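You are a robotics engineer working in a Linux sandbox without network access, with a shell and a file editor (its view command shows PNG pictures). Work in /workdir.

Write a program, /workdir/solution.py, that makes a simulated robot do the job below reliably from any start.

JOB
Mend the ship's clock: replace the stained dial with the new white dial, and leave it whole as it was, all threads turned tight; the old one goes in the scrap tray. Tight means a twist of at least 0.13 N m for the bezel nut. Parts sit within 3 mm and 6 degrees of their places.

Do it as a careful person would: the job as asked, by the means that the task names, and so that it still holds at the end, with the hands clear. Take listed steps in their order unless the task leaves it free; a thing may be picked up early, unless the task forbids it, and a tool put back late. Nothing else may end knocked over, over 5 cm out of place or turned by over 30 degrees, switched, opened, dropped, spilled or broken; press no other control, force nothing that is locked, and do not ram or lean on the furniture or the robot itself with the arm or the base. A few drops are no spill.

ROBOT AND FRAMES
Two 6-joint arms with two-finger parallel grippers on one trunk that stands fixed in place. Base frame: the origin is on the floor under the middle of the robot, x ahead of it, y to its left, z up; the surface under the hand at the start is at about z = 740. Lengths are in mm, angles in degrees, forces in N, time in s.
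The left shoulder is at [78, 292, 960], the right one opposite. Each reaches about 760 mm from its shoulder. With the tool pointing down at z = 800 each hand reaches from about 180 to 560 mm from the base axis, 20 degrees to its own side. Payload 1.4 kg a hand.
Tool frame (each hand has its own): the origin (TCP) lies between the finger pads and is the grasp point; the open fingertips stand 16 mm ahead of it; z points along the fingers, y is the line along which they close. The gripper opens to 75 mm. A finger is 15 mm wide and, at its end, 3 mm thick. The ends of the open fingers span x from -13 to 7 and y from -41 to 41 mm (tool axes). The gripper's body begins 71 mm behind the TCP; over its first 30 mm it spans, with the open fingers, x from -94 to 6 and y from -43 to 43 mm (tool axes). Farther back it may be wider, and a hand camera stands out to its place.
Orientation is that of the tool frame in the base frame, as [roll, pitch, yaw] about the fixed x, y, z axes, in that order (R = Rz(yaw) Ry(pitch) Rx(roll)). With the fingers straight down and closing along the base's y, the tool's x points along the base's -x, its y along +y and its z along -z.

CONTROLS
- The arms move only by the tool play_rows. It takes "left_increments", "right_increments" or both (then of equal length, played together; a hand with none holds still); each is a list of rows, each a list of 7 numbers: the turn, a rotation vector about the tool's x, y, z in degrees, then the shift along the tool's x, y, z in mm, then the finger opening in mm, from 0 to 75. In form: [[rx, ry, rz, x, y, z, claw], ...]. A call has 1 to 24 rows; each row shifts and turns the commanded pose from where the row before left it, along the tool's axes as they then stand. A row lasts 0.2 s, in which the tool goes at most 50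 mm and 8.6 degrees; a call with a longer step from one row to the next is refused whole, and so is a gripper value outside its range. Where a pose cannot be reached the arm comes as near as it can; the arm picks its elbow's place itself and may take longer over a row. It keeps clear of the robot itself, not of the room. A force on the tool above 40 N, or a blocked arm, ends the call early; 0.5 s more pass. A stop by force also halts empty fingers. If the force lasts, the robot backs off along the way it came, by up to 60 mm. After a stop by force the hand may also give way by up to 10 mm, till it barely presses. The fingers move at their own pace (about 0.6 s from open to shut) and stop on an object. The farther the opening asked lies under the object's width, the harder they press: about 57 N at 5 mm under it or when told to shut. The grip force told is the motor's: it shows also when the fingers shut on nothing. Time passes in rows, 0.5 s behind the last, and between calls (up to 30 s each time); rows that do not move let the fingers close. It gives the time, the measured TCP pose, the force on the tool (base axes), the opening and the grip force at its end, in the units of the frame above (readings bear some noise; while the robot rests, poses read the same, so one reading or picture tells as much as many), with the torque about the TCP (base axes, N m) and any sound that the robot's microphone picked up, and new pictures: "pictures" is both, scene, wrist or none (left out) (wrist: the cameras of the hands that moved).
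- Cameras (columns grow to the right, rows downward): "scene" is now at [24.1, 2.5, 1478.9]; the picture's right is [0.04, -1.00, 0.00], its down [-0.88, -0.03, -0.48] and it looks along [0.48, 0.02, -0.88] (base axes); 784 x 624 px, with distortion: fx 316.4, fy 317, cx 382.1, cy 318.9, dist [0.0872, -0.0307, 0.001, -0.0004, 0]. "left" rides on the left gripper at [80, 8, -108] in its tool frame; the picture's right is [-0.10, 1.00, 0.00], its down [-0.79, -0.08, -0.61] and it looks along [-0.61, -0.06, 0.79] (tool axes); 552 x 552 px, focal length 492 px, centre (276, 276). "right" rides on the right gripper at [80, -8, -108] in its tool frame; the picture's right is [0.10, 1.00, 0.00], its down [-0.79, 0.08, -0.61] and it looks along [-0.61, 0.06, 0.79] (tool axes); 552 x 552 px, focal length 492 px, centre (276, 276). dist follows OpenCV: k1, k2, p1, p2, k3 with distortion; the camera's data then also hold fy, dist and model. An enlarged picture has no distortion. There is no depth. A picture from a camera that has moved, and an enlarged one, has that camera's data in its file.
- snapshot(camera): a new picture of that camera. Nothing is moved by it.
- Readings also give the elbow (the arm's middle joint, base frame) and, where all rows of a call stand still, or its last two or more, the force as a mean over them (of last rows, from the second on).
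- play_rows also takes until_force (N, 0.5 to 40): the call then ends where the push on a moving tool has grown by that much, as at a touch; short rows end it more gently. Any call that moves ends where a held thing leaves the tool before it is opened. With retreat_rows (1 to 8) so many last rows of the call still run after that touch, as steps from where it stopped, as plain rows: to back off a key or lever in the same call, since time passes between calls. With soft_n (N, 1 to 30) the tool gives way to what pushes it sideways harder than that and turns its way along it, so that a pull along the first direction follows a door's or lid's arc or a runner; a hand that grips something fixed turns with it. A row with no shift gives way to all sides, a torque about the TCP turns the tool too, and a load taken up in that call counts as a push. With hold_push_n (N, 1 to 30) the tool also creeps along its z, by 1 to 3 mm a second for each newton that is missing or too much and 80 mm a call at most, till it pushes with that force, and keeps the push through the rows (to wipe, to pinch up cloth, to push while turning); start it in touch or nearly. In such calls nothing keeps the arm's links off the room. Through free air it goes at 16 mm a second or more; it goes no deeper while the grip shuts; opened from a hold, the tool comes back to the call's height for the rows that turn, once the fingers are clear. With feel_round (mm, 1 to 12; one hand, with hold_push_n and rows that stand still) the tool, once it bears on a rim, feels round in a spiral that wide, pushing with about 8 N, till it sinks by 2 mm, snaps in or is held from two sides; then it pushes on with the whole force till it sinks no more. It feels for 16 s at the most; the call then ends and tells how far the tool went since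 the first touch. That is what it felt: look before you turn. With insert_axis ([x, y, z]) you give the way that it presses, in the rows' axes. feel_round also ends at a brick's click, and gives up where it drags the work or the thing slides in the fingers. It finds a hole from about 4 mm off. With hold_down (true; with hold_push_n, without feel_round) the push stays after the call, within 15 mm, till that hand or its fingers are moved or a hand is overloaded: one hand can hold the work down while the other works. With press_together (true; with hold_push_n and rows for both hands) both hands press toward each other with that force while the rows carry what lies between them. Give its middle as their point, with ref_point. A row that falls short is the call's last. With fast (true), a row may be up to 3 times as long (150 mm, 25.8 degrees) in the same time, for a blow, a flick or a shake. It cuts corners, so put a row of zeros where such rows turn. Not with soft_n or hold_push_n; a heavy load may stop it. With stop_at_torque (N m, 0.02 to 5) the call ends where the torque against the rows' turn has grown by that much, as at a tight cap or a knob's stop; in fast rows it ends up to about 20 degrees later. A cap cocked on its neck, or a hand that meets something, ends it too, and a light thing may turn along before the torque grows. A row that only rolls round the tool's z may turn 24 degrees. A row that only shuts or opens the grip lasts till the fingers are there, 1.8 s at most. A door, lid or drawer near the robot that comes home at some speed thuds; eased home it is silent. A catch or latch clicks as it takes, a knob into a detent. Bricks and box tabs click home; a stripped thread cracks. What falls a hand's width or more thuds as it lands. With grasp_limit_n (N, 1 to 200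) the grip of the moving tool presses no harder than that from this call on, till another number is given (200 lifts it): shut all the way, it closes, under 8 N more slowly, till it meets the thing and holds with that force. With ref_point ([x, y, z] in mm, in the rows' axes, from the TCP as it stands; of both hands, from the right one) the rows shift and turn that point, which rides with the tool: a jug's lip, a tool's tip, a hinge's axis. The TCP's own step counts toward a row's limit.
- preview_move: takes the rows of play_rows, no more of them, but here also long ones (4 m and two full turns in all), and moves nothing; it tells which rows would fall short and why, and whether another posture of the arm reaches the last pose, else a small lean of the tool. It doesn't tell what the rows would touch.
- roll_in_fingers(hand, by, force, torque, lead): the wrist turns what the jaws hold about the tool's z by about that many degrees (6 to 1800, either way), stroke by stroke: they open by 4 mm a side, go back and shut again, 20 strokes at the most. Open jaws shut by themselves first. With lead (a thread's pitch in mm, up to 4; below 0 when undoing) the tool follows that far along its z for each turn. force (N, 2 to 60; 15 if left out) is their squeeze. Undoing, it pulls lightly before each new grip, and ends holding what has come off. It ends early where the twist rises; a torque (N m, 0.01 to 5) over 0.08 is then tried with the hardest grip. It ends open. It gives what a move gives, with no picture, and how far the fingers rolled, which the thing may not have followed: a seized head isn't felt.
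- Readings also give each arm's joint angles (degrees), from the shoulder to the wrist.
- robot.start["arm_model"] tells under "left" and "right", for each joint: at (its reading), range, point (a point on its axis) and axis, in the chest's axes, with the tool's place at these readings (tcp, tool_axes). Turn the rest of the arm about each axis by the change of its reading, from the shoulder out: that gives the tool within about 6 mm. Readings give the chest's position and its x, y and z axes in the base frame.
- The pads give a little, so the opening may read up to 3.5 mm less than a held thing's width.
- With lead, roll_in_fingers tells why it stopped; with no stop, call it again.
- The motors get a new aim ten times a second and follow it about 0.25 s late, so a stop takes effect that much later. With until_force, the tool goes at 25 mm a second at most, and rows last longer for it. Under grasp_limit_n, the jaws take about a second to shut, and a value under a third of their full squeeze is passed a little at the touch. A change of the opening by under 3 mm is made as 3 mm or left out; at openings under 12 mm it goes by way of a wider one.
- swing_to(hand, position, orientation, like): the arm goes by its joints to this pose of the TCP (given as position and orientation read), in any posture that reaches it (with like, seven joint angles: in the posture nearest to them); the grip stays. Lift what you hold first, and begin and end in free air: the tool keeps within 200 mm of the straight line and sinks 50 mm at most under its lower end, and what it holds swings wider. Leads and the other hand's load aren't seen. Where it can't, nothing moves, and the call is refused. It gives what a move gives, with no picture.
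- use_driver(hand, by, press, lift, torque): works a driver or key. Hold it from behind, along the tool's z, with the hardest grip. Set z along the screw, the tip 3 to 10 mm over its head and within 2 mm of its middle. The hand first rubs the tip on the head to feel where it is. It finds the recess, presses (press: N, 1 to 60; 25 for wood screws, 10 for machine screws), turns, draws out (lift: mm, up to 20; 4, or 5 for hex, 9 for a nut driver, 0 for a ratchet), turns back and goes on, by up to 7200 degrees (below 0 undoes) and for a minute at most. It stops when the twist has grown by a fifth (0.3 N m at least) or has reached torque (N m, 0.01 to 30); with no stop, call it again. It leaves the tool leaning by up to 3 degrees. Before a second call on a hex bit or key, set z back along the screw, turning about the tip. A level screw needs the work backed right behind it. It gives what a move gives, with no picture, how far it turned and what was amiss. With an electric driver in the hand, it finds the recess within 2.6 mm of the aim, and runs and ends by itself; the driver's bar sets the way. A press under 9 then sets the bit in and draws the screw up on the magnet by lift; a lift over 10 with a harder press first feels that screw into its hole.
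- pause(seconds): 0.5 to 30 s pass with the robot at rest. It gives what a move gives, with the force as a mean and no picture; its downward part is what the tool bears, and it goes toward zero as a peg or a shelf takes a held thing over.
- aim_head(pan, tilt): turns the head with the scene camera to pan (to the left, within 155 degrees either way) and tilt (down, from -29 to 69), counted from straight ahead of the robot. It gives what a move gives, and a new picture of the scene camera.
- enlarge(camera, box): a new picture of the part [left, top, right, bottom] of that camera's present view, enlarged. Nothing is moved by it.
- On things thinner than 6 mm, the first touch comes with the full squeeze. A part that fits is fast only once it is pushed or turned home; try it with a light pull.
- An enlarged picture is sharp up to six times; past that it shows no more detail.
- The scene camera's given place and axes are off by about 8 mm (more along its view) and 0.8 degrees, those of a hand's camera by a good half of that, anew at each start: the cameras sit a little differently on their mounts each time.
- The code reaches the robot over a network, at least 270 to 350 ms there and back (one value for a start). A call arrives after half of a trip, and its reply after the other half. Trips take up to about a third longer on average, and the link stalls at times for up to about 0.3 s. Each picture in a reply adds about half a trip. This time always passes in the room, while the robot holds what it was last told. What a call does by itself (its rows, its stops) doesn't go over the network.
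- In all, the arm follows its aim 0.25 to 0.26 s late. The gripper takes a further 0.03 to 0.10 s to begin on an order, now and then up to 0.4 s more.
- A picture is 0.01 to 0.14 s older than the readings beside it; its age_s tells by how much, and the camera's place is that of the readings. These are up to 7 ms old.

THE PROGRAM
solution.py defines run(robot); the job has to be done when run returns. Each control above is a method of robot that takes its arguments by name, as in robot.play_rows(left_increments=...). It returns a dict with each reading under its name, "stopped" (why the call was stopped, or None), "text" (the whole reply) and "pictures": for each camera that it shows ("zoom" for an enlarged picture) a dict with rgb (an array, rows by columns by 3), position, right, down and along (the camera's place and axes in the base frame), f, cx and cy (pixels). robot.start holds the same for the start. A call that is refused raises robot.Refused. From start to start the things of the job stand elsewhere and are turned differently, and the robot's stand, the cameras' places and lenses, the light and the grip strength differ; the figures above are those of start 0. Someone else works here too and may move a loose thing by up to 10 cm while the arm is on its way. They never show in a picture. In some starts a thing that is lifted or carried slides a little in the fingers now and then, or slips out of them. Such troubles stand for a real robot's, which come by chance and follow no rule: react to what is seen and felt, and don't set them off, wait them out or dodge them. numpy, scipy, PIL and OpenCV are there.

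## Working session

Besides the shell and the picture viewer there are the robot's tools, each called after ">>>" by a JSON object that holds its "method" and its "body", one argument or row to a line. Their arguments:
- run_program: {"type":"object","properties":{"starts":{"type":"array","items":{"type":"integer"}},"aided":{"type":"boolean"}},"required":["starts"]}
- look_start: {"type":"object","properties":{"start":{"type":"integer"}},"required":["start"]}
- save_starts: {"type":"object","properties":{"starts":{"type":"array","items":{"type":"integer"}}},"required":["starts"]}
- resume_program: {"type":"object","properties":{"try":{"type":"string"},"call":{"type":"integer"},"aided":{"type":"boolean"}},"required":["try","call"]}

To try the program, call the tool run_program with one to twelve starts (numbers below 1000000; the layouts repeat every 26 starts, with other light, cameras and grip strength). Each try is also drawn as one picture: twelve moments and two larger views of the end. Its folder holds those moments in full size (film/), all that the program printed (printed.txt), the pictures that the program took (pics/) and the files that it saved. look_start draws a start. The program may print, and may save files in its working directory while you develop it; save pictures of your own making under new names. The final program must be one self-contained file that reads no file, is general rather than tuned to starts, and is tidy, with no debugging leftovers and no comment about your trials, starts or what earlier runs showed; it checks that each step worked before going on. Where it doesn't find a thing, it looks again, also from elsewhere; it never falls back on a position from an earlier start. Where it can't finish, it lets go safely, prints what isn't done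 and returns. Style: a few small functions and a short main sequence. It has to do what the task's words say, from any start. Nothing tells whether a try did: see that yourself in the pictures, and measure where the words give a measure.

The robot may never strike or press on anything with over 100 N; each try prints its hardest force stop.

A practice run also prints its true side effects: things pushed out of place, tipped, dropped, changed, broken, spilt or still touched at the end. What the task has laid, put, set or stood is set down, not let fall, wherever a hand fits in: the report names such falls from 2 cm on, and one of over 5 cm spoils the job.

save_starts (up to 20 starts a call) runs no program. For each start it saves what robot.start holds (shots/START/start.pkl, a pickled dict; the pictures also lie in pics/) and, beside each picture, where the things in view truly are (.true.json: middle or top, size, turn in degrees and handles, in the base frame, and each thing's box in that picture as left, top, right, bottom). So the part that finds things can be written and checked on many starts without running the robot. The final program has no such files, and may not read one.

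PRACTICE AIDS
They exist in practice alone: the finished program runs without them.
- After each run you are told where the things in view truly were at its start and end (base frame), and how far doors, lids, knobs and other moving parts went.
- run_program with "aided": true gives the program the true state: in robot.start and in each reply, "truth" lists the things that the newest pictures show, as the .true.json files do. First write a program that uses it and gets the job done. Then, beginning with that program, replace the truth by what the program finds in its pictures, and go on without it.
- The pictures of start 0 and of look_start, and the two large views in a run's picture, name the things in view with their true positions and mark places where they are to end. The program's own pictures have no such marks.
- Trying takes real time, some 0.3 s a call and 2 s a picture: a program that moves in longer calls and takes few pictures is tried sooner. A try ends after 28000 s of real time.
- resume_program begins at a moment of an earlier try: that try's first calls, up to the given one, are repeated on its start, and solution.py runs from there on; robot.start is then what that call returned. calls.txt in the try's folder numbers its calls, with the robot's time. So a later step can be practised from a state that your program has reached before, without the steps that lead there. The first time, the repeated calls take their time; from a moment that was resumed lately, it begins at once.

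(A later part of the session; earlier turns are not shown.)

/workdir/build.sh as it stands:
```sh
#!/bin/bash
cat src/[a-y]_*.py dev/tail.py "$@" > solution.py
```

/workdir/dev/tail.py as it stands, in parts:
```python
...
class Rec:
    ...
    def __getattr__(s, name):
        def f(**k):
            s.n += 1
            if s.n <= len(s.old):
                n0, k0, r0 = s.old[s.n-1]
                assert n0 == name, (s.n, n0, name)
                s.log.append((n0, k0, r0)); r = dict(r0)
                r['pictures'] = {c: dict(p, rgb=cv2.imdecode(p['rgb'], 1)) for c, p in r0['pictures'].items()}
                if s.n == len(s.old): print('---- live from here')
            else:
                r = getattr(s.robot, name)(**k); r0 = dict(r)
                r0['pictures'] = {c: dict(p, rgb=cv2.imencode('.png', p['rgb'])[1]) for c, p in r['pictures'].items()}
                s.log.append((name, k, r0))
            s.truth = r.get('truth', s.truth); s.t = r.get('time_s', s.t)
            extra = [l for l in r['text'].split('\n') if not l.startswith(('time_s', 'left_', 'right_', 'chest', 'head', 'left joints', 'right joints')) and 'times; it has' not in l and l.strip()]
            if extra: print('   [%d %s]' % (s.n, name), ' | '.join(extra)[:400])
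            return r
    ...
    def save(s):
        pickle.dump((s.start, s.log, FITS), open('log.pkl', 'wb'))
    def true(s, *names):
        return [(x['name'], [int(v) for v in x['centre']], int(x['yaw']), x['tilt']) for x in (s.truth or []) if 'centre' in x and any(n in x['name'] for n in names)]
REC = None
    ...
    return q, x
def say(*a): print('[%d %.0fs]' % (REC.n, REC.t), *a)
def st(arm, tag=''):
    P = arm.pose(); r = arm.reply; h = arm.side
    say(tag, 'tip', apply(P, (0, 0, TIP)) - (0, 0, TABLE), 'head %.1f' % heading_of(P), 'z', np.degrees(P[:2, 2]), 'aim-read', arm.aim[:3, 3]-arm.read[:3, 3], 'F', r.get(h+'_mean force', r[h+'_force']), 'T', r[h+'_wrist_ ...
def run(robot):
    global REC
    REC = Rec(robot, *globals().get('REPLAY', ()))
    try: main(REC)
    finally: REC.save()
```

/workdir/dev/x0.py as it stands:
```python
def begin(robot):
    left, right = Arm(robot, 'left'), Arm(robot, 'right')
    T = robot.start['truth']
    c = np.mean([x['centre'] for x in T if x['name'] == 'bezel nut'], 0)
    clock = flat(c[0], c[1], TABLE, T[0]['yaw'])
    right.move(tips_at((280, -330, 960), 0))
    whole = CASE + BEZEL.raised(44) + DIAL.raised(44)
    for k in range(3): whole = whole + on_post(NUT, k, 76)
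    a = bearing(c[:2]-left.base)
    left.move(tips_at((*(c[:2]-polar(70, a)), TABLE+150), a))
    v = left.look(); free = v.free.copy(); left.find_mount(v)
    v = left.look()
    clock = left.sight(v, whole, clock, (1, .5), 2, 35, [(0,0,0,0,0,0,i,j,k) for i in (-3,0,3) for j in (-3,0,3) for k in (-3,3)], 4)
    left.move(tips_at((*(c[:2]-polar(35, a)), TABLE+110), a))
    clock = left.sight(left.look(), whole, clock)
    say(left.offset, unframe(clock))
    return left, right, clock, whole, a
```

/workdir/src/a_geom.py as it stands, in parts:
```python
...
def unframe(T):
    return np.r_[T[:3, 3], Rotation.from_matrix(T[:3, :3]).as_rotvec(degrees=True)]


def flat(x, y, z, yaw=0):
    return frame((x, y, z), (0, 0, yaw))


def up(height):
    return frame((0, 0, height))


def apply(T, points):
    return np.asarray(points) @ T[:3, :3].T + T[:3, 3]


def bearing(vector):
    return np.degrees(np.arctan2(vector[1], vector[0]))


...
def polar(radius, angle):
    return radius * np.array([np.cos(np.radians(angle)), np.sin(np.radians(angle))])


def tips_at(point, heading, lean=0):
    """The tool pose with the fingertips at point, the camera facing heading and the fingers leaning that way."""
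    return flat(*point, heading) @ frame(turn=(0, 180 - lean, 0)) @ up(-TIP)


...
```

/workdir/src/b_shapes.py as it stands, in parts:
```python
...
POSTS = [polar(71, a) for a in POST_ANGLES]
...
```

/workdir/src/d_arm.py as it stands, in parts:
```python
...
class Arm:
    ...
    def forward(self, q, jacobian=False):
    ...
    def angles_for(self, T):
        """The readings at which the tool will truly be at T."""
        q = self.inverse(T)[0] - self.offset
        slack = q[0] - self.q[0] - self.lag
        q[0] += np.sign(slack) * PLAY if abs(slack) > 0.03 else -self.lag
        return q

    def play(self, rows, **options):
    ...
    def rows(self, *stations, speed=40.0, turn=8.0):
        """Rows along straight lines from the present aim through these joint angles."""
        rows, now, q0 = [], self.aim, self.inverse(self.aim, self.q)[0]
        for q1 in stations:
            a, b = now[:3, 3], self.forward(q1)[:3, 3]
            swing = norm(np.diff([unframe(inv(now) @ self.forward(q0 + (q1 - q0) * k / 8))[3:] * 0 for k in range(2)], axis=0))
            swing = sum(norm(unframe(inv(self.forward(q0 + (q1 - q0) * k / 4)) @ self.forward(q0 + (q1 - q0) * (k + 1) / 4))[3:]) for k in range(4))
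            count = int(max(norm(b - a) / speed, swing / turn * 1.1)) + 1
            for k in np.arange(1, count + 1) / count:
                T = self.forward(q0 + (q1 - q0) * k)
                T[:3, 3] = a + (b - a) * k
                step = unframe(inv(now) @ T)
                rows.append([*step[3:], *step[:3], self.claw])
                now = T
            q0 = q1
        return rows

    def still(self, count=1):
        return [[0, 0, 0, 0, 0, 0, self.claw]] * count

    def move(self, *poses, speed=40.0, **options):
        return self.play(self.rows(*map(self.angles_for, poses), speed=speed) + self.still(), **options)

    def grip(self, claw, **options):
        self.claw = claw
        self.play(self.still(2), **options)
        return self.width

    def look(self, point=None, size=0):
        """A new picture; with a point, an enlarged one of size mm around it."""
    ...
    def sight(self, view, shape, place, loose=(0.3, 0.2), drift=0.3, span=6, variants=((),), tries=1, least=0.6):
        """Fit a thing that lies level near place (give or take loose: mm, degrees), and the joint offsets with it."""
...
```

>>> {"method": "run_program", "body": {
  "starts": [23],
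  "aided": true
}}

```text
start 23: the program ran to its end; ended at 155 s after 14 calls; force stops 0; side effects: none; picture: runs/010_start23/film.png
truly, at the start (base frame, mm): clock case middle [353.0, 31.0, 783.0], turned -122.0 degrees; white dial middle [440.0, 262.0, 745.0], turned 176.0 degrees; glazed bezel middle [340.0, 39.0, 800.0], turned -122.0 degrees; hour hand middle [358.0, 39.0, 792.0], turned -122.0 degrees; minute hand middle [347.0, 18.0, 800.0], turned -122.0 degrees; bezel nut middle [346.0, -37.0, 822.0], turned -122.0 degrees; bezel nut middle [411.0, 67.0, 822.0], turned -122.0 degrees; bezel nut middle [288.0, 72.0, 822.0], turned -122.0 degrees; stained dial middle [350.0, 33.0, 789.0], turned -122.0 degrees; scrap tray top [480.0, -182.0, 744.0], turned -90.0 degrees; scrap tray middle [480.0, -182.0, 748.0], turned -90.0 degrees; ship clock leaflet middle [708.0, 44.0, 873.0], turned -87.0 degrees
truly, at the end (base frame, mm): clock case middle [353.0, 31.0, 783.0], turned -122.0 degrees; white dial middle [440.0, 262.0, 745.0], turned 176.0 degrees; glazed bezel middle [340.0, 39.0, 800.0], turned -122.0 degrees; hour hand middle [358.0, 39.0, 792.0], turned -122.0 degrees; minute hand middle [347.0, 18.0, 800.0], turned -122.0 degrees; bezel nut middle [346.0, -37.0, 822.0], turned -122.0 degrees; bezel nut middle [411.0, 67.0, 822.0], turned -122.0 degrees; bezel nut middle [288.0, 72.0, 823.0], turned -23.0 degrees; stained dial middle [350.0, 33.0, 789.0], turned -122.0 degrees; scrap tray top [480.0, -182.0, 744.0], turned -90.0 degrees; scrap tray middle [480.0, -182.0, 748.0], turned -90.0 degrees; ship clock leaflet middle [708.0, 44.0, 873.0], turned -87.0 degrees
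   [3 snapshot] taken
      fit@3 q=0.98 n=106 [ 1.81  0.91 -1.89  0.02  0.16  0.21]
   [4 snapshot] taken
      fit@4 q=0.88 n=808 [ 0.03 -0.05 -0.16  1.09  1.01 -1.11  1.08  3.28 -0.61]
   [6 snapshot] taken
      fit@6 q=0.89 n=704 [ 0.03  0.04 -0.05 -0.26 -0.09 -0.11  0.15  0.1  -0.09]
[6 7s] [ 0.83  0.92 -1.22  1.23  3.38 -0.7 ] [ 348.17   34.12  740.     -0.     -0.   -121.94]
[7 9s] hover tip [289.43  72.09  95.23] head -42.6 z [0.33 0.01] aim-read [-1.43 -0.41 -2.19] F [0.5, -0.5, 0.2] T [0.02, 0.02, 0.01] w 32.1 0.1
   [8 snapshot] taken
      fit@8 q=0.86 n=453 [-0.02  0.   -0.04 -0.12  0.14 -0.02  0.04 -0.09  0.05]
[8 9s]  tip [289.44  72.59  94.62] head -42.4 z [0.16 0.05] aim-read [-1.43 -0.41 -2.19] F [0.5, -0.5, 0.2] T [0.02, 0.02, 0.01] w 32.1 0.1
[9 11s] down tip [289.33  71.29  80.89] head -42.7 z [ 0.45 -0.21] aim-read [-1.29  0.31 -1.87] F [0.0, -0.5, 0.1] T [-0.01, 0.02, 0.01] w 32.1 0.1
   [10 snapshot] taken
      fit@10 q=0.83 n=390 [-0.04 -0.01  0.   -0.05 -0.05 -0.02  0.05  0.02  0.08]
[10 11s]  tip [289.56  71.43  81.28] head -42.6 z [ 0.48 -0.22] aim-read [-1.29  0.31 -1.87] F [0.0, -0.5, 0.1] T [-0.01, 0.02, 0.01] w 32.1 0.1
   [11 roll_in_fingers] fingers rolled: -102.0 | strokes: 4
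[11 78s] rolled tip [288.66  72.97  77.68] head 79.5 z [-1.23  0.45] aim-read [0. 0. 0.] F [-0.48, 0.22, -0.26] T [0.03, -0.01, 0.04] w 74.6 0.1
   [12 snapshot] taken
[12 78s] [('clock case', [353, 31, 783], -122, 0), ('minute hand', [347, 18, 800], -122, 0), ('bezel nut', [346, -37, 822], -122, 0), ('bezel nut', [411, 67, 822], -122, 0), ('bezel nut', [288, 72, 823], -22, 0)]
   [13 roll_in_fingers] fingers rolled: -2.0 | strokes: 2 | stopped: the grip shut on nothing
[13 155s] rolled tip [290.94  76.27  97.69] head 80.5 z [-1.92  0.53] aim-read [0. 0. 0.] F [-0.81, 0.4, -0.15] T [-0.01, 0.02, 0.03] w 0.0 34.1
   [14 snapshot] taken
[14 155s] [('clock case', [353, 31, 783], -122, 0), ('minute hand', [347, 18, 800], -122, 0), ('bezel nut', [346, -37, 822], -122, 0), ('bezel nut', [411, 67, 822], -122, 0), ('bezel nut', [288, 72, 823], -23, 0)]
```

```bash
cd /workdir; cat $(ls -d runs/* | tail -1)/printed.txt | cut -c1-330
```

```text
   [3 snapshot] taken
      fit@3 q=0.98 n=106 [ 1.81  0.91 -1.89  0.02  0.16  0.21]
   [4 snapshot] taken
      fit@4 q=0.88 n=808 [ 0.03 -0.05 -0.16  1.09  1.01 -1.11  1.08  3.28 -0.61]
   [6 snapshot] taken
      fit@6 q=0.89 n=704 [ 0.03  0.04 -0.05 -0.26 -0.09 -0.11  0.15  0.1  -0.09]
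[6 7s] [ 0.83  0.92 -1.22  1.23  3.38 -0.7 ] [ 348.17   34.12  740.     -0.     -0.   -121.94]
[7 9s] hover tip [289.43  72.09  95.23] head -42.6 z [0.33 0.01] aim-read [-1.43 -0.41 -2.19] F [0.5, -0.5, 0.2] T [0.02, 0.02, 0.01] w 32.1 0.1
   [8 snapshot] taken
      fit@8 q=0.86 n=453 [-0.02  0.   -0.04 -0.12  0.14 -0.02  0.04 -0.09  0.05]
[8 9s]  tip [289.44  72.59  94.62] head -42.4 z [0.16 0.05] aim-read [-1.43 -0.41 -2.19] F [0.5, -0.5, 0.2] T [0.02, 0.02, 0.01] w 32.1 0.1
[9 11s] down tip [289.33  71.29  80.89] head -42.7 z [ 0.45 -0.21] aim-read [-1.29  0.31 -1.87] F [0.0, -0.5, 0.1] T [-0.01, 0.02, 0.01] w 32.1 0.1
   [10 snapshot] taken
      fit@10 q=0.83 n=390 [-0.04 -0.01  0.   -0.05 -0.05 -0.02  0.05  0.02  0.08]
[10 11s]  tip [289.56  71.43  81.28] head -42.6 z [ 0.48 -0.22] aim-read [-1.29  0.31 -1.87] F [0.0, -0.5, 0.1] T [-0.01, 0.02, 0.01] w 32.1 0.1
   [11 roll_in_fingers] fingers rolled: -102.0 | strokes: 4
[11 78s] rolled tip [288.66  72.97  77.68] head 79.5 z [-1.23  0.45] aim-read [0. 0. 0.] F [-0.48, 0.22, -0.26] T [0.03, -0.01, 0.04] w 74.6 0.1
   [12 snapshot] taken
[12 78s] [('clock case', [353, 31, 783], -122, 0), ('minute hand', [347, 18, 800], -122, 0), ('bezel nut', [346, -37, 822], -122, 0), ('bezel nut', [411, 67, 822], -122, 0), ('bezel nut', [288, 72, 823], -22, 0)]
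   [13 roll_in_fingers] fingers rolled: -2.0 | strokes: 2 | stopped: the grip shut on nothing
[13 155s] rolled tip [290.94  76.27  97.69] head 80.5 z [-1.92  0.53] aim-read [0. 0. 0.] F [-0.81, 0.4, -0.15] T [-0.01, 0.02, 0.03] w 0.0 34.1
   [14 snapshot] taken
[14 155s] [('clock case', [353, 31, 783], -122, 0), ('minute hand', [347, 18, 800], -122, 0), ('bezel nut', [346, -37, 822], -122, 0), ('bezel nut', [411, 67, 822], -122, 0), ('bezel nut', [288, 72, 823], -23, 0)]
```

```bash
cd /workdir; python3 - <<'E'
s=open('dev/tail.py').read()
s=s.replace("and l.strip()]","and l.strip() and l != 'taken']")
s=s.replace("def say(*a): print('[%d %.0fs]' % (REC.n, REC.t), *a)","T00 = time.time()\ndef say(*a): print('[%d %.0fs %.0fr]' % (REC.n, REC.t, time.time()-T00), *a, flush=True)")
s=s.replace("    finally: REC.save()","    finally:\n        say('end'); REC.save(); print('.\\n'*0, end='')")
open('dev/tail.py','w').write(s)
s=open('src/d_arm.py').read()
s=s.replace("            swing = norm(np.diff([unframe(inv(now) @ self.forward(q0 + (q1 - q0) * k / 8))[3:] * 0 for k in range(2)], axis=0))\n","")
open('src/d_arm.py','w').write(s)
E
cat > dev/x1.py <<'E'
def arc(arm, p, h0, h1, dz, step):
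    n = int(abs(h1-h0)/step+.999)
    return arm.rows(*[arm.angles_for(tips_at(p+(0,0,dz*k/n), h0+(h1-h0)*k/n)) for k in range(1, n+1)], turn=28.2)
def main(robot):
    arm, right, clock, whole, a = begin(robot)
    k = 2
    p = apply(clock, (*POSTS[k], 78.5))
    a = bearing(p[:2]-arm.base)
    arm.claw = 30
    arm.move(tips_at(p+(0,0,25), a), tips_at(p+(0,0,14), a)); st(arm, 'hover')
    clock = arm.sight(arm.look(), whole, clock); st(arm)
    arm.move(tips_at(p+(0,0,14), a-100), tips_at(p, a-100)); st(arm, 'down')
    z = 0
    for i in range(12):
        arm.grip(0, grasp_limit_n=40); st(arm, 'shut')
        step = 8 if i < 1 else 16 if i < 4 else 22
        arm.play(arc(arm, p+(0,0,z), a-100, a+100, 1.0, step), fast=True); st(arm, 'turned'); z += 1.0
        say(robot.true('nut', 'case')[::3])
        arm.claw = 30
        arm.play(arm.still(1)+arc(arm, p+(0,0,z), a+100, a-100, 0, 22), fast=True); st(arm, 'back')
        if i in (0, 3, 7, 11):
            arm.look(); t = robot.true('nut', 'case'); say(t)
            if max(x[1][2] for x in t) > 829: break
E
./build.sh dev/x0.py dev/x1.py
```

```text
(no output)
```

>>> {"method": "run_program", "body": {
  "starts": [23],
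  "aided": true
}}

```text
start 23: the program ran to its end; ended at 115 s after 50 calls; force stops 0; side effects: none; picture: runs/011_start23/film.png
truly, at the start (base frame, mm): clock case middle [353.0, 31.0, 783.0], turned -122.0 degrees; white dial middle [440.0, 262.0, 745.0], turned 176.0 degrees; glazed bezel middle [340.0, 39.0, 800.0], turned -122.0 degrees; hour hand middle [358.0, 39.0, 792.0], turned -122.0 degrees; minute hand middle [347.0, 18.0, 800.0], turned -122.0 degrees; bezel nut middle [346.0, -37.0, 822.0], turned -122.0 degrees; bezel nut middle [411.0, 67.0, 822.0], turned -122.0 degrees; bezel nut middle [288.0, 72.0, 822.0], turned -122.0 degrees; stained dial middle [350.0, 33.0, 789.0], turned -122.0 degrees; scrap tray top [480.0, -182.0, 744.0], turned -90.0 degrees; scrap tray middle [480.0, -182.0, 748.0], turned -90.0 degrees; ship clock leaflet middle [708.0, 44.0, 873.0], turned -87.0 degrees
truly, at the end (base frame, mm): clock case middle [353.0, 31.0, 783.0], turned -122.0 degrees; glazed bezel middle [340.0, 39.0, 800.0], turned -122.0 degrees; hour hand middle [357.0, 39.0, 792.0], turned -122.0 degrees; minute hand middle [347.0, 18.0, 800.0], turned -122.0 degrees; bezel nut middle [345.0, -37.0, 822.0], turned -122.0 degrees; bezel nut middle [288.0, 72.0, 827.0], turned 103.0 degrees; stained dial middle [350.0, 33.0, 789.0], turned -122.0 degrees; scrap tray top [480.0, -182.0, 744.0], turned -90.0 degrees; scrap tray middle [480.0, -182.0, 748.0], turned -90.0 degrees; ship clock leaflet middle [708.0, 44.0, 873.0], turned -87.0 degrees
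38 85s 462r] shut tip [287.77  70.27  85.64] head -145.2 z [ 0.02 -0.09] aim-read [-0.12  1.1   0.83] F [1.46, -1.43, -0.38] T [-0.03, 0.0, 0.02] w 18.7 35.6
[39 88s 484r] turned tip [288.67  71.82  85.17] head 54.5 z [0.08 0.6 ] aim-read [-0.73  0.01  2.39] F [2.7, -3.1, -0.3] T [0.06, -0.03, -0.06] w 18.7 35.3
[39 88s 484r] [('clock case', [353, 31, 783], -122, 0), ('bezel nut', [411, 67, 822], -122, 0)]
[40 91s 492r] back tip [287.29  70.83  87.09] head -144.9 z [-0.17  0.37] aim-read [0.58 0.9  0.42] F [-1.1, 2.2, -1.9] T [-0.04, -0.01, 0.06] w 29.7 0.1
[41 93s 500r] shut tip [287.41  70.1   86.76] head -145.2 z [-0.15  0.15] aim-read [0.38 1.5  0.72] F [0.91, -0.34, 0.03] T [-0.02, 0.05, 0.01] w 18.7 36.2
[42 96s 521r] turned tip [288.18  71.22  86.69] head 54.2 z [0.07 0.61] aim-read [-0.23  0.61  1.88] F [3.9, -2.6, -1.3] T [0.05, -0.03, -0.08] w 18.7 35.2
[42 96s 521r] [('clock case', [353, 31, 783], -122, 0), ('bezel nut', [411, 67, 822], -122, 0)]
[43 99s 531r] back tip [288.12  71.08  87.59] head -144.9 z [-0.01  0.13] aim-read [-0.22  0.6   0.91] F [2.6, -2.4, -0.7] T [0.06, -0.01, 0.06] w 29.7 0.0
[44 100s 540r] shut tip [288.22  70.68  87.48] head -145.2 z [-0.02  0.14] aim-read [-0.32  1.    1.01] F [0.27, 1.02, -0.17] T [-0.04, 0.01, -0.01] w 18.7 35.7
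[45 103s 565r] turned tip [287.95  70.89  88.69] head 54.1 z [0.01 0.53] aim-read [-0.03  0.91  0.87] F [0.4, -1.1, 0.7] T [0.02, 0.01, -0.04] w 18.7 35.4
[45 103s 565r] [('clock case', [353, 31, 783], -122, 0), ('bezel nut', [411, 67, 822], -122, 0)]
[46 107s 575r] back tip [288.28  70.9   88.48] head -145.1 z [-0.16  0.16] aim-read [-0.42  0.8   1.  ] F [-0.8, 0.7, -0.9] T [-0.02, 0.0, 0.06] w 29.7 0.1
[47 108s 586r] shut tip [287.12  70.28  88.4 ] head -145.3 z [-0.07  0.22] aim-read [0.78 1.4  1.1 ] F [-0.36, 0.9, 0.12] T [-0.02, -0.02, -0.05] w 18.9 35.8
[48 111s 609r] turned tip [288.15  71.18  88.96] head 54.2 z [0.25 0.85] aim-read [-0.13  0.71  1.66] F [1.7, -1.1, -0.7] T [-0.03, -0.04, -0.06] w 18.9 35.8
[48 111s 609r] [('clock case', [353, 31, 783], -122, 0), ('bezel nut', [411, 67, 822], -122, 0)]
[49 114s 619r] back tip [287.53  70.83  90.19] head -144.9 z [-0.34  0.26] aim-read [0.28 0.89 0.29] F [2.3, -1.1, 0.3] T [0.01, 0.01, 0.05] w 29.9 0.1
[50 114s 622r] [('clock case', [353, 31, 783], -122, 0), ('minute hand', [347, 18, 800], -122, 0), ('bezel nut', [345, -37, 822], -122, 0), ('bezel nut', [411, 67, 822], -122, 0), ('bezel nut', [288, 72, 827], 103, 0)]
[50 114s 622r] end
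```

```bash
cd /workdir; cat $(ls -d runs/* | tail -1)/printed.txt | cut -c1-230 | head -34
```

```text
      fit@3 q=0.98 n=106 [ 1.81  0.91 -1.89  0.02  0.16  0.21]
      fit@4 q=0.88 n=808 [ 0.03 -0.05 -0.16  1.08  1.01 -1.11  1.08  3.28 -0.61]
      fit@6 q=0.89 n=704 [ 0.05  0.05 -0.04 -0.28 -0.08 -0.12  0.09  0.07 -0.12]
[6 7s 20r] [ 0.81  0.93 -1.22  1.16  3.35 -0.73] [ 348.17   34.11  740.     -0.     -0.   -121.92]
[7 9s 24r] hover tip [289.12  71.44  94.55] head -45.0 z [0.03 0.2 ] aim-read [-1.23  0.27 -2.02] F [0.4, -0.4, 0.2] T [0.01, 0.03, 0.02] w 30.1 0.1
      fit@8 q=0.83 n=460 [ 0.    0.01 -0.03 -0.11  0.1  -0.01  0.08 -0.06 -0.01]
[8 9s 26r]  tip [289.04  72.12  94.12] head -44.9 z [-0.14  0.28] aim-read [-1.23  0.27 -2.02] F [0.4, -0.4, 0.2] T [0.01, 0.03, 0.02] w 30.1 0.1
[9 14s 35r] down tip [288.27  71.22  82.33] head -144.7 z [ 0.18 -0.12] aim-read [-0.32  0.4  -3.78] F [-0.3, -0.3, 0.2] T [-0.01, 0.02, 0.02] w 30.1 0.1
[10 16s 47r] shut tip [288.54  70.27  81.09] head -145.1 z [ 0.2  -0.33] aim-read [-1.22  0.7  -2.58] F [0.33, -0.46, 0.52] T [0.03, 0.0, -0.02] w 18.9 36.1
[12 22s 112r] turned tip [287.96  70.65  80.28] head 54.2 z [0.03 0.39] aim-read [-0.03  1.12 -0.72] F [0.5, -1.1, 0.2] T [-0.13, -0.17, -0.05] w 18.9 35.7
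[12 22s 112r] [('clock case', [353, 31, 783], -122, 0), ('bezel nut', [411, 67, 822], -122, 0)]
[13 26s 123r] back tip [288.18  71.65  79.  ] head -144.8 z [-0.18  0.37] aim-read [-0.32  0.1   0.5 ] F [1.9, -1.7, -0.5] T [-0.02, 0.02, 0.05] w 29.9 0.0
[14 26s 124r] [('clock case', [353, 31, 783], -122, 0), ('minute hand', [347, 18, 800], -122, 0), ('bezel nut', [346, -37, 822], -122, 0), ('bezel nut', [411, 67, 822], -122, 0), ('bezel nut', [288, 72, 823], 78, 0)]
[15 28s 135r] shut tip [288.45  70.49  78.76] head -145.0 z [ 0.14 -0.25] aim-read [-0.52  1.1   0.7 ] F [0.96, -0.66, 0.03] T [0.02, 0.01, 0.04] w 18.7 35.8
[16 31s 169r] turned tip [287.55  70.73  78.38] head 54.3 z [0.26 0.35] aim-read [0.47 1.02 2.17] F [4.2, -3.5, -0.5] T [-0.05, -0.04, -0.07] w 18.5 34.1
[16 31s 169r] [('clock case', [353, 31, 783], -122, 0), ('bezel nut', [411, 67, 822], -122, 0)]
[17 34s 182r] back tip [287.88  71.4   80.5 ] head -145.0 z [-0.15  0.16] aim-read [-0.02  0.3  -0.01] F [2.8, -3.6, -0.8] T [0.04, 0.06, 0.07] w 30.4 0.1
[18 36s 193r] shut tip [288.76  70.69  79.99] head -145.1 z [ 0.22 -0.19] aim-read [-0.82  0.9   0.49] F [1.18, -1.13, -0.18] T [0.03, 0.07, 0.05] w 18.9 35.8
[19 40s 224r] turned tip [288.39  71.05  78.95] head 54.0 z [-0.12  0.37] aim-read [-0.53  0.72  2.56] F [0.7, -0.6, -0.8] T [-0.1, -0.23, -0.05] w 18.9 35.3
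[19 40s 224r] [('clock case', [353, 31, 783], -122, 0), ('bezel nut', [411, 67, 822], -122, 0)]
[20 43s 235r] back tip [287.57  71.59  80.69] head -144.9 z [-0.23  0.1 ] aim-read [0.28 0.1  0.78] F [3.3, -2.8, 0.1] T [0.05, 0.07, 0.08] w 29.9 0.1
[21 45s 246r] shut tip [288.37  70.43  80.16] head -145.1 z [ 0.05 -0.3 ] aim-read [-0.62  1.    1.28] F [-0.19, 0.46, -0.39] T [-0.08, -0.11, 0.01] w 18.7 35.7
[22 48s 281r] turned tip [288.48  71.23  79.67] head 54.4 z [0.12 0.33] aim-read [-0.53  0.52  2.84] F [2.6, -1.4, 0.1] T [-0.04, -0.04, -0.06] w 18.5 34.4
[22 48s 281r] [('clock case', [353, 31, 783], -122, 0), ('bezel nut', [411, 67, 822], -122, 0)]
[23 51s 291r] back tip [288.75  72.42  81.29] head -144.7 z [-0.23  0.1 ] aim-read [-0.92 -0.7   1.17] F [1.9, -2.7, 1.3] T [0.08, 0.01, 0.04] w 30.4 0.0
[24 51s 293r] [('clock case', [353, 31, 783], -122, 0), ('minute hand', [347, 18, 800], -122, 0), ('bezel nut', [345, -37, 822], -122, 0), ('bezel nut', [411, 67, 822], -122, 0), ('bezel nut', [288, 72, 824], -50, 0)]
[25 54s 304r] shut tip [288.67  70.9   81.21] head -145.1 z [ 0.21 -0.19] aim-read [-0.72  0.7   1.27] F [0.99, -0.67, -0.23] T [0.07, 0.07, 0.0] w 18.9 35.8
[26 56s 331r] turned tip [288.26  70.8   80.97] head 54.6 z [0.07 0.24] aim-read [-0.33  0.92  2.53] F [4.3, -2.6, -1.8] T [0.14, 0.14, -0.06] w 18.9 35.7
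[26 56s 331r] [('clock case', [353, 31, 783], -122, 0), ('bezel nut', [411, 67, 822], -122, 0)]
[27 60s 342r] back tip [287.67  72.33  82.74] head -145.2 z [-0.22  0.25] aim-read [ 0.18 -0.6   0.76] F [-0.8, 0.2, -0.3] T [-0.03, 0.01, 0.07] w 29.9 0.0
[28 61s 349r] shut tip [288.35  70.89  82.71] head -145.3 z [ 0.12 -0.24] aim-read [-0.42  0.7   0.76] F [0.78, -0.06, -0.22] T [0.02, 0.03, 0.02] w 18.7 35.7
[29 64s 368r] turned tip [287.63  70.4   82.4 ] head 54.2 z [0.2  0.27] aim-read [0.37 1.32 2.12] F [6.1, -3.1, 0.1] T [0.0, 0.1, -0.06] w 18.5 34.0
[29 64s 368r] [('clock case', [353, 31, 783], -122, 0), ('bezel nut', [411, 67, 822], -122, 0)]
[30 68s 377r] back tip [287.93  71.18  83.45] head -144.9 z [-0.    0.13] aim-read [-0.02  0.5   1.05] F [4.0, -3.8, -1.0] T [0.0, 0.08, 0.08] w 30.6 0.1
```

```bash
cd /workdir; python3 - <<'E'
import json
d={}
for i in range(26):
    t=json.load(open(f'shots/{i}/pics/000_scene.true.json'))['things']; d[(int(t[0]['centre'][0]),int(t[0]['centre'][1]))]=i
open('dev/x0.py','a').write("\nLAY = %r\ndef layout(robot):\n    c = robot.start['truth'][0]['centre']; return LAY[min(LAY, key=lambda k: abs(k[0]-c[0])+abs(k[1]-c[1]))]\n" % d)
E
cat > dev/x1.py <<'E'
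def arc(arm, p, h0, h1, dz, step):
    n = int(abs(h1-h0)/step+.999)
    return arm.rows(*[arm.angles_for(tips_at(p+(0,0,dz*k/n), h0+(h1-h0)*k/n)) for k in range(1, n+1)], turn=28.2)
VAR = {23: ('orbit', 1.5, 8), 22: ('orbit', 3, 8), 2: ('orbit', 1.5, 12), 8: ('orbit', 3, 12), 10: ('hula', 1.5, 1), 11: ('hula', 3, 1), 0: ('hula', 1.5, 2), 15: ('hula', 3, 2), 4: ('hula', 5, 2), 24: ('orbit', 5, 12), 14: ('drag', 0, 0), 6: ('stiff', 0, 0)}
def main(robot):
    arm, right, clock, whole, a = begin(robot)
    kind, dig, n = VAR[layout(robot)]; say(kind, dig, n)
    k = int(np.argmin([abs(norm(apply(clock, (*P, 0))[:2]-arm.base)-330) for P in POSTS]))
    p = apply(clock, (*POSTS[k], 80))
    def tr():
        t = robot.true('nut'); say(robot.true('case'), min(t, key=lambda x: norm(np.array(x[1])-p)))
    a = bearing(p[:2]-arm.base)
    arm.claw = 30
    arm.move(tips_at(p+(0,0,25), a), tips_at(p+(0,0,14), a))
    clock = arm.sight(arm.look(), whole, clock); tr()
    if kind == 'stiff':
        q = apply(clock, (*(POSTS[k]*1.6), 0)); arm.claw = 0
        arm.move(tips_at(q+(0,0,100), a), tips_at(q+(0,0,8), a)); st(arm)
        for z in (4, 2, 0, -2, -4, -6, -8, -10, -12):
            arm.move(tips_at(q+(0,0,z), a)); st(arm, z)
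        arm.move(tips_at(q+(0,0,12), a)); st(arm)
        arm.play(arm.still(5), hold_push_n=3); st(arm, 'push3')
        arm.play(arm.still(5), hold_push_n=3); st(arm, 'push3')
        arm.play(arm.still(1)); st(arm, 'still')
        arm.aim = arm.read
        arm.move(tips_at(q+(0,0,12), a)); st(arm)
        arm.move(tips_at(q+(0,0,-8), a), speed=3, until_force=4); st(arm, 'until')
        arm.move(tips_at(q+(0,0,12), a)); st(arm)
        return
    if kind == 'drag':
        arm.move(tips_at(p, a)); arm.grip(0); st(arm)
        for d in (2, 4, 8, 16, 30):
            arm.move(tips_at(p+(*polar(-d, a), 0), a), speed=4); st(arm, d); tr()
        for z in (2, 5, 10):
            arm.move(tips_at(p+(*polar(-d, a), z), a), speed=4); st(arm, z); tr()
        return
    arm.move(tips_at(p, a-45)); arm.grip(0)
    arm.play(arc(arm, p, a-45, a+45, 0, 15), fast=True); arm.claw = 30
    arm.play(arm.still(1)+arc(arm, p, a+45, a, 0, 22), fast=True); st(arm, 'loosened'); tr()
    F = flat(*p, a)
    if kind == 'orbit':
        def at(t, dig):
            c, s = polar(1, t); box = np.array([(-6.5, 3), (-6.5, -3), (9, 2.5), (9, -2.5)])
            corner = box[np.argmin(box @ (c, s))]
            return tips_at(apply(F, (*(polar(10-dig, t)-corner), 1)), a)
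        arm.move(up(18) @ tips_at(p, a)); arm.claw = 0
        arm.move(up(16) @ at(90, -4), at(90, -4)); st(arm)
        for i in range(3):
            arm.play(arm.rows(*[arm.angles_for(up(i*1.5) @ at(90+360*j/n, dig)) for j in range(1, 25)])); st(arm); tr()
    else:
        arm.claw = 26
        g = 3+dig
        loop = [(-9, -g), (5, -g), (5, g), (-9, g)]
        if n == 2: loop = [(-9, -g), (-2, -g), (5, -g), (5, 0), (5, g), (-2, g), (-9, g), (-9, 0)]
        loop = loop[::-1]
        loop = [(x, y) for x, y in loop[::-1]]
        for i in range(3):
            arm.play(arm.rows(*[arm.angles_for(tips_at(apply(F, (*loop[j % len(loop)], i*.7)), a)) for j in range(24)])); st(arm); tr()
    arm.look()
E
./build.sh dev/x0.py dev/x1.py
```

```text
(no output)
```

>>> {"method": "run_program", "body": {
  "starts": [23,22,2,8,10,11,0,15,4,24,14,6],
  "aided": true
}}

```text
start 23: the program ran to its end; ended at 38 s after 18 calls; force stops 0; side effects: sc nut2 is still touched; picture: runs/012_start23/film.png
truly, at the start (base frame, mm): clock case middle [353.0, 31.0, 783.0], turned -122.0 degrees; white dial middle [440.0, 262.0, 745.0], turned 176.0 degrees; glazed bezel middle [340.0, 39.0, 800.0], turned -122.0 degrees; hour hand middle [358.0, 39.0, 792.0], turned -122.0 degrees; minute hand middle [347.0, 18.0, 800.0], turned -122.0 degrees; bezel nut middle [346.0, -37.0, 822.0], turned -122.0 degrees; bezel nut middle [411.0, 67.0, 822.0], turned -122.0 degrees; bezel nut middle [288.0, 72.0, 822.0], turned -122.0 degrees; stained dial middle [350.0, 33.0, 789.0], turned -122.0 degrees; scrap tray top [480.0, -182.0, 744.0], turned -90.0 degrees; scrap tray middle [480.0, -182.0, 748.0], turned -90.0 degrees; ship clock leaflet middle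 [708.0, 44.0, 873.0], turned -87.0 degrees
truly, at the end (base frame, mm): clock case middle [353.0, 31.0, 783.0], turned -122.0 degrees; white dial middle [440.0, 262.0, 745.0], turned 176.0 degrees; glazed bezel middle [340.0, 39.0, 800.0], turned -122.0 degrees; bezel nut middle [346.0, -37.0, 822.0], turned -122.0 degrees; bezel nut middle [411.0, 67.0, 822.0], turned -122.0 degrees; bezel nut middle [288.0, 72.0, 823.0], turned -29.0 degrees; stained dial middle [350.0, 33.0, 789.0], turned -122.0 degrees; scrap tray top [480.0, -182.0, 744.0], turned -90.0 degrees; scrap tray middle [480.0, -182.0, 748.0], turned -90.0 degrees; ship clock leaflet middle [708.0, 44.0, 873.0], turned -87.0 degrees
      fit@3 q=0.98 n=106 [ 3.07  0.79 -1.91 -0.09  0.2   0.1 ]
      fit@4 q=0.88 n=805 [ 0.04 -0.04 -0.15  0.83  0.94 -1.1   0.96  3.25 -0.76]
      fit@6 q=0.87 n=710 [ 0.04  0.01 -0.06 -0.06 -0.02 -0.09  0.21  0.02 -0.09]
[6 7s 21r] [ 0.77  0.92 -1.19  1.17  3.27 -0.85] [ 348.17   34.13  740.     -0.     -0.   -121.92]
[6 7s 21r] orbit 1.5 8
      fit@8 q=0.84 n=476 [-0.02  0.   -0.04 -0.11  0.14 -0.02  0.04 -0.06  0.05]
[8 9s 28r] [('clock case', [353, 31, 783], -122, 0)] ('bezel nut', [288, 72, 822], -122, 0)
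[12 18s 80r] loosened tip [287.33  71.91  79.81] head -44.8 z [0.16 0.03] aim-read [ 0.64 -0.23  0.2 ] F [1.4, -1.9, -0.6] T [-0.01, 0.04, 0.08] w 30.4 0.1
[12 18s 80r] [('clock case', [353, 31, 783], -122, 0)] ('bezel nut', [288, 72, 823], -34, 0)
[14 20s 87r]  tip [304.72  78.15  82.92] head -44.9 z [ 0.38 -0.25] aim-read [-0.07  0.83 -1.92] F [-1.1, 0.6, 0.8] T [0.03, 0.0, -0.01] w 0.0 42.8
[15 26s 133r]  tip [300.32  79.42  80.97] head -45.2 z [0.04 1.77] aim-read [ 0.39 -3.75  0.31] F [2.0, -2.0, -0.2] T [0.06, 0.04, 0.01] w 0.0 42.3
[15 26s 133r] [('clock case', [353, 31, 783], -122, 0)] ('bezel nut', [288, 72, 823], -50, 0)
[16 32s 187r]  tip [300.76  78.09  81.62] head -45.2 z [0.18 1.35] aim-read [ 0.79 -1.71  1.1 ] F [1.8, -1.9, -0.8] T [0.1, -0.01, 0.0] w 0.0 42.4
[16 32s 187r] [('clock case', [353, 31, 783], -122, 0)] ('bezel nut', [288, 72, 823], -51, 0)
[17 38s 233r]  tip [280.85  86.71  87.12] head -44.8 z [-4.2  2.4] aim-read [19.78 -9.71 -2.91] F [0.7, -2.4, 2.0] T [0.03, 0.09, 0.0] w 0.0 42.9
[17 38s 233r] [('clock case', [353, 31, 783], -122, 0)] ('bezel nut', [288, 72, 823], -29, 0)
[18 38s 238r] end

start 22: the program ran to its end; ended at 38 s after 18 calls; force stops 0; side effects: sc nut2 is still touched; picture: runs/012_start22/film.png
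truly, at the start (base frame, mm): clock case middle [370.0, 48.0, 783.0], turned -74.0 degrees; white dial middle [432.0, 277.0, 745.0], turned -8.0 degrees; glazed bezel middle [355.0, 44.0, 800.0], turned -74.0 degrees; hour hand middle [368.0, 57.0, 792.0], turned -74.0 degrees; minute hand middle [376.0, 35.0, 800.0], turned -74.0 degrees; bezel nut middle [415.0, -3.0, 822.0], turned -74.0 degrees; bezel nut middle [382.0, 116.0, 822.0], turned -74.0 degrees; bezel nut middle [296.0, 28.0, 822.0], turned -74.0 degrees; stained dial middle [366.0, 47.0, 789.0], turned -74.0 degrees; scrap tray top [430.0, -182.0, 744.0], turned -90.0 degrees; scrap tray middle [430.0, -182.0, 748.0], turned -90.0 degrees; ship clock leaflet middle [657.0, 7.0, 873.0], turned -92.0 degrees; rest saddle middle [367.0, 524.0, 759.0], turned -90.0 degrees; red lock knob middle [288.0, 522.0, 746.0], turned -90.0 degrees; tailstock middle [458.0, 519.0, 780.0], turned -90.0 degrees
truly, at the end (base frame, mm): clock case middle [370.0, 48.0, 783.0], turned -74.0 degrees; white dial middle [432.0, 277.0, 745.0], turned -8.0 degrees; glazed bezel middle [355.0, 44.0, 800.0], turned -74.0 degrees; hour hand middle [368.0, 57.0, 792.0], turned -74.0 degrees; minute hand middle [376.0, 35.0, 800.0], turned -74.0 degrees; bezel nut middle [415.0, -3.0, 822.0], turned -74.0 degrees; bezel nut middle [382.0, 116.0, 822.0], turned -74.0 degrees; bezel nut middle [296.0, 28.0, 823.0], turned 56.0 degrees; stained dial middle [366.0, 47.0, 789.0], turned -74.0 degrees; scrap tray top [430.0, -182.0, 744.0], turned -90.0 degrees; scrap tray middle [430.0, -182.0, 748.0], turned -90.0 degrees; ship clock leaflet middle [657.0, 7.0, 873.0], turned -92.0 degrees
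      fit@3 q=0.99 n=106 [-2.75  2.08 -9.19 -0.17 -0.06 -0.08]
      fit@4 q=0.92 n=828 [-0.06  0.16  0.25  2.25 -1.44  1.75 -2.82  3.01  0.98]
      fit@6 q=0.92 n=800 [ 0.02  0.11  0.02 -0.29  0.02  0.23 -0.21  0.07 -0.05]
[6 7s 21r] [ 1.96 -1.43  1.98 -3.03  3.08  0.93] [364.66  46.81 740.     0.     0.   -74.04]
[6 7s 21r] orbit 3 8
      fit@8 q=0.82 n=374 [ 0.02 -0.09 -0.04  0.16  0.29 -0.18 -0.2  -0.09 -0.15]
[8 10s 29r] [('clock case', [370, 48, 783], -74, 0)] ('bezel nut', [296, 28, 822], -74, 0)
[12 18s 76r] loosened tip [296.72  26.81  81.56] head -48.6 z [ 0.23 -0.26] aim-read [-0.27  0.4  -1.55] F [1.9, -1.4, 0.1] T [-0.02, 0.03, 0.08] w 29.8 0.1
[12 18s 76r] [('clock case', [370, 48, 783], -74, 0)] ('bezel nut', [296, 28, 823], 14, 0)
[14 20s 84r]  tip [313.18  31.13  82.57] head -48.9 z [ 0.4  -0.46] aim-read [ 0.36  2.22 -1.52] F [-1.0, -0.9, 0.9] T [0.01, 0.0, 0.0] w 0.0 39.8
[15 26s 127r]  tip [309.41  33.01  80.04] head -49.1 z [0.43 1.48] aim-read [-0.95 -3.71  1.03] F [4.4, -3.9, 0.1] T [0.02, 0.02, 0.03] w 0.0 38.7
[15 26s 127r] [('clock case', [370, 48, 783], -74, 0)] ('bezel nut', [296, 28, 823], 29, 0)
[16 32s 173r]  tip [308.41  31.24  80.49] head -49.1 z [0.17 0.86] aim-read [ 0.32 -1.7   2.04] F [1.7, -2.5, 0.6] T [0.04, 0.03, 0.0] w 0.0 39.1
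[16 32s 173r] [('clock case', [370, 48, 783], -74, 0)] ('bezel nut', [296, 28, 823], 57, 0)
[17 38s 218r]  tip [308.75  30.43  82.09] head -49.2 z [0.22 0.65] aim-read [-0.28 -1.2   1.96] F [5.2, -6.1, -1.0] T [0.06, -0.04, -0.06] w 0.0 39.6
[17 38s 218r] [('clock case', [370, 48, 783], -74, 0)] ('bezel nut', [296, 28, 823], 56, 0)
[18 38s 222r] end

start 2: the program ran to its end; ended at 39 s after 18 calls; force stops 0; side effects: sc nut1 is still touched; picture: runs/012_start2/film.png
truly, at the start (base frame, mm): clock case middle [390.0, 77.0, 783.0], turned -51.0 degrees; white dial middle [293.0, 304.0, 745.0], turned 162.0 degrees; glazed bezel middle [378.0, 67.0, 800.0], turned -51.0 degrees; hour hand middle [385.0, 83.0, 792.0], turned -51.0 degrees; minute hand middle [401.0, 67.0, 800.0], turned -51.0 degrees; bezel nut middle [452.0, 48.0, 822.0], turned -51.0 degrees; bezel nut middle [374.0, 143.0, 822.0], turned -51.0 degrees; bezel nut middle [331.0, 28.0, 822.0], turned -51.0 degrees; stained dial middle [387.0, 74.0, 789.0], turned -51.0 degrees; scrap tray top [430.0, -182.0, 744.0], turned -90.0 degrees; scrap tray middle [430.0, -182.0, 748.0], turned -90.0 degrees; ship clock leaflet middle [663.0, 86.0, 873.0], turned -103.0 degrees
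truly, at the end (base frame, mm): clock case middle [390.0, 77.0, 783.0], turned -51.0 degrees; white dial middle [293.0, 304.0, 745.0], turned 162.0 degrees; glazed bezel middle [378.0, 67.0, 800.0], turned -51.0 degrees; hour hand middle [385.0, 83.0, 792.0], turned -51.0 degrees; minute hand middle [401.0, 67.0, 800.0], turned -51.0 degrees; bezel nut middle [452.0, 48.0, 822.0], turned -51.0 degrees; bezel nut middle [374.0, 143.0, 823.0], turned 81.0 degrees; bezel nut middle [331.0, 28.0, 822.0], turned -51.0 degrees; stained dial middle [387.0, 74.0, 789.0], turned -51.0 degrees; scrap tray top [430.0, -182.0, 744.0], turned -90.0 degrees; ship clock leaflet middle [663.0, 86.0, 873.0], turned -103.0 degrees; scrap tray middle [430.0, -182.0, 748.0], turned -90.0 degrees; steel clamp nut middle [230.0, 522.0, 747.0], turned -90.0 degrees
      fit@3 q=0.98 n=108 [-5.15  0.38 -0.71  0.28 -0.08 -0.01]
      fit@4 q=0.94 n=790 [ 0.12  0.11 -0.01  0.85 -0.46  0.72 -1.15  0.97 -1.78]
      fit@6 q=0.91 n=817 [ 0.02  0.03 -0.06 -0.39  0.02  0.05  0.05 -0.04 -0.06]
[6 7s 26r] [ 0.46 -0.44  0.77 -1.1   0.93 -1.84] [385.7   72.85 740.     0.     0.   -50.86]
[6 7s 26r] orbit 1.5 12
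      fit@8 q=0.87 n=562 [ 0.04  0.02 -0.02 -0.05 -0.12 -0.03  0.   -0.12 -0.11]
[8 10s 32r] [('clock case', [390, 77, 783], -51, 0)] ('bezel nut', [374, 143, 822], -51, 0)
[12 18s 77r] loosened tip [375.13 143.04  80.19] head -26.1 z [ 0.21 -0.12] aim-read [-0.66 -0.12 -0.18] F [3.4, -1.9, 0.1] T [0.0, 0.05, 0.05] w 29.8 0.1
[12 18s 77r] [('clock case', [390, 77, 783], -51, 0)] ('bezel nut', [374, 143, 823], 39, 0)
[14 21s 86r]  tip [388.5  152.84  84.25] head -26.5 z [ 0.19 -0.07] aim-read [-0.62  2.38 -3.25] F [1.2, -1.3, 0.4] T [0.01, 0.04, 0.01] w 0.0 42.0
[15 27s 136r]  tip [385.31 154.07  79.8 ] head -26.7 z [-0.08  1.48] aim-read [ 0.06 -3.33  1.25] F [3.2, -0.9, -0.2] T [0.09, 0.04, 0.04] w 0.0 41.3
[15 27s 136r] [('clock case', [390, 77, 783], -51, 0)] ('bezel nut', [374, 143, 823], 41, 0)
[16 32s 185r]  tip [385.13 152.7   80.77] head -26.7 z [-0.25  1.11] aim-read [ 0.35 -1.74  1.76] F [3.1, -1.4, -0.1] T [0.11, 0.02, 0.04] w 0.0 41.5
[16 32s 185r] [('clock case', [390, 77, 783], -51, 0)] ('bezel nut', [374, 143, 823], 36, 0)
[17 38s 225r]  tip [391.52 144.34  84.29] head -26.5 z [ 0.95 -1.09] aim-read [-5.55  6.36 -0.23] F [4.1, -2.2, 0.2] T [-0.06, -0.01, 0.02] w 0.0 42.1
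[17 38s 225r] [('clock case', [390, 77, 783], -51, 0)] ('bezel nut', [374, 143, 823], 81, 0)
[18 38s 230r] end

start 8: the program ran to its end; ended at 40 s after 18 calls; force stops 0; side effects: sc nut1 is still touched; picture: runs/012_start8/film.png
truly, at the start (base frame, mm): clock case middle [373.0, 98.0, 783.0], turned -56.0 degrees; white dial middle [345.0, 285.0, 745.0], turned 19.0 degrees; glazed bezel middle [360.0, 89.0, 800.0], turned -56.0 degrees; hour hand middle [368.0, 105.0, 792.0], turned -56.0 degrees; minute hand middle [382.0, 87.0, 800.0], turned -56.0 degrees; bezel nut middle [432.0, 63.0, 822.0], turned -56.0 degrees; bezel nut middle [364.0, 165.0, 822.0], turned -56.0 degrees; bezel nut middle [309.0, 55.0, 822.0], turned -56.0 degrees; stained dial middle [370.0, 96.0, 789.0], turned -56.0 degrees; scrap tray top [430.0, -182.0, 744.0], turned -90.0 degrees; scrap tray middle [430.0, -182.0, 748.0], turned -90.0 degrees; ship clock leaflet middle [655.0, 151.0, 873.0], turned -78.0 degrees; red lock knob middle [288.0, 522.0, 746.0], turned -90.0 degrees
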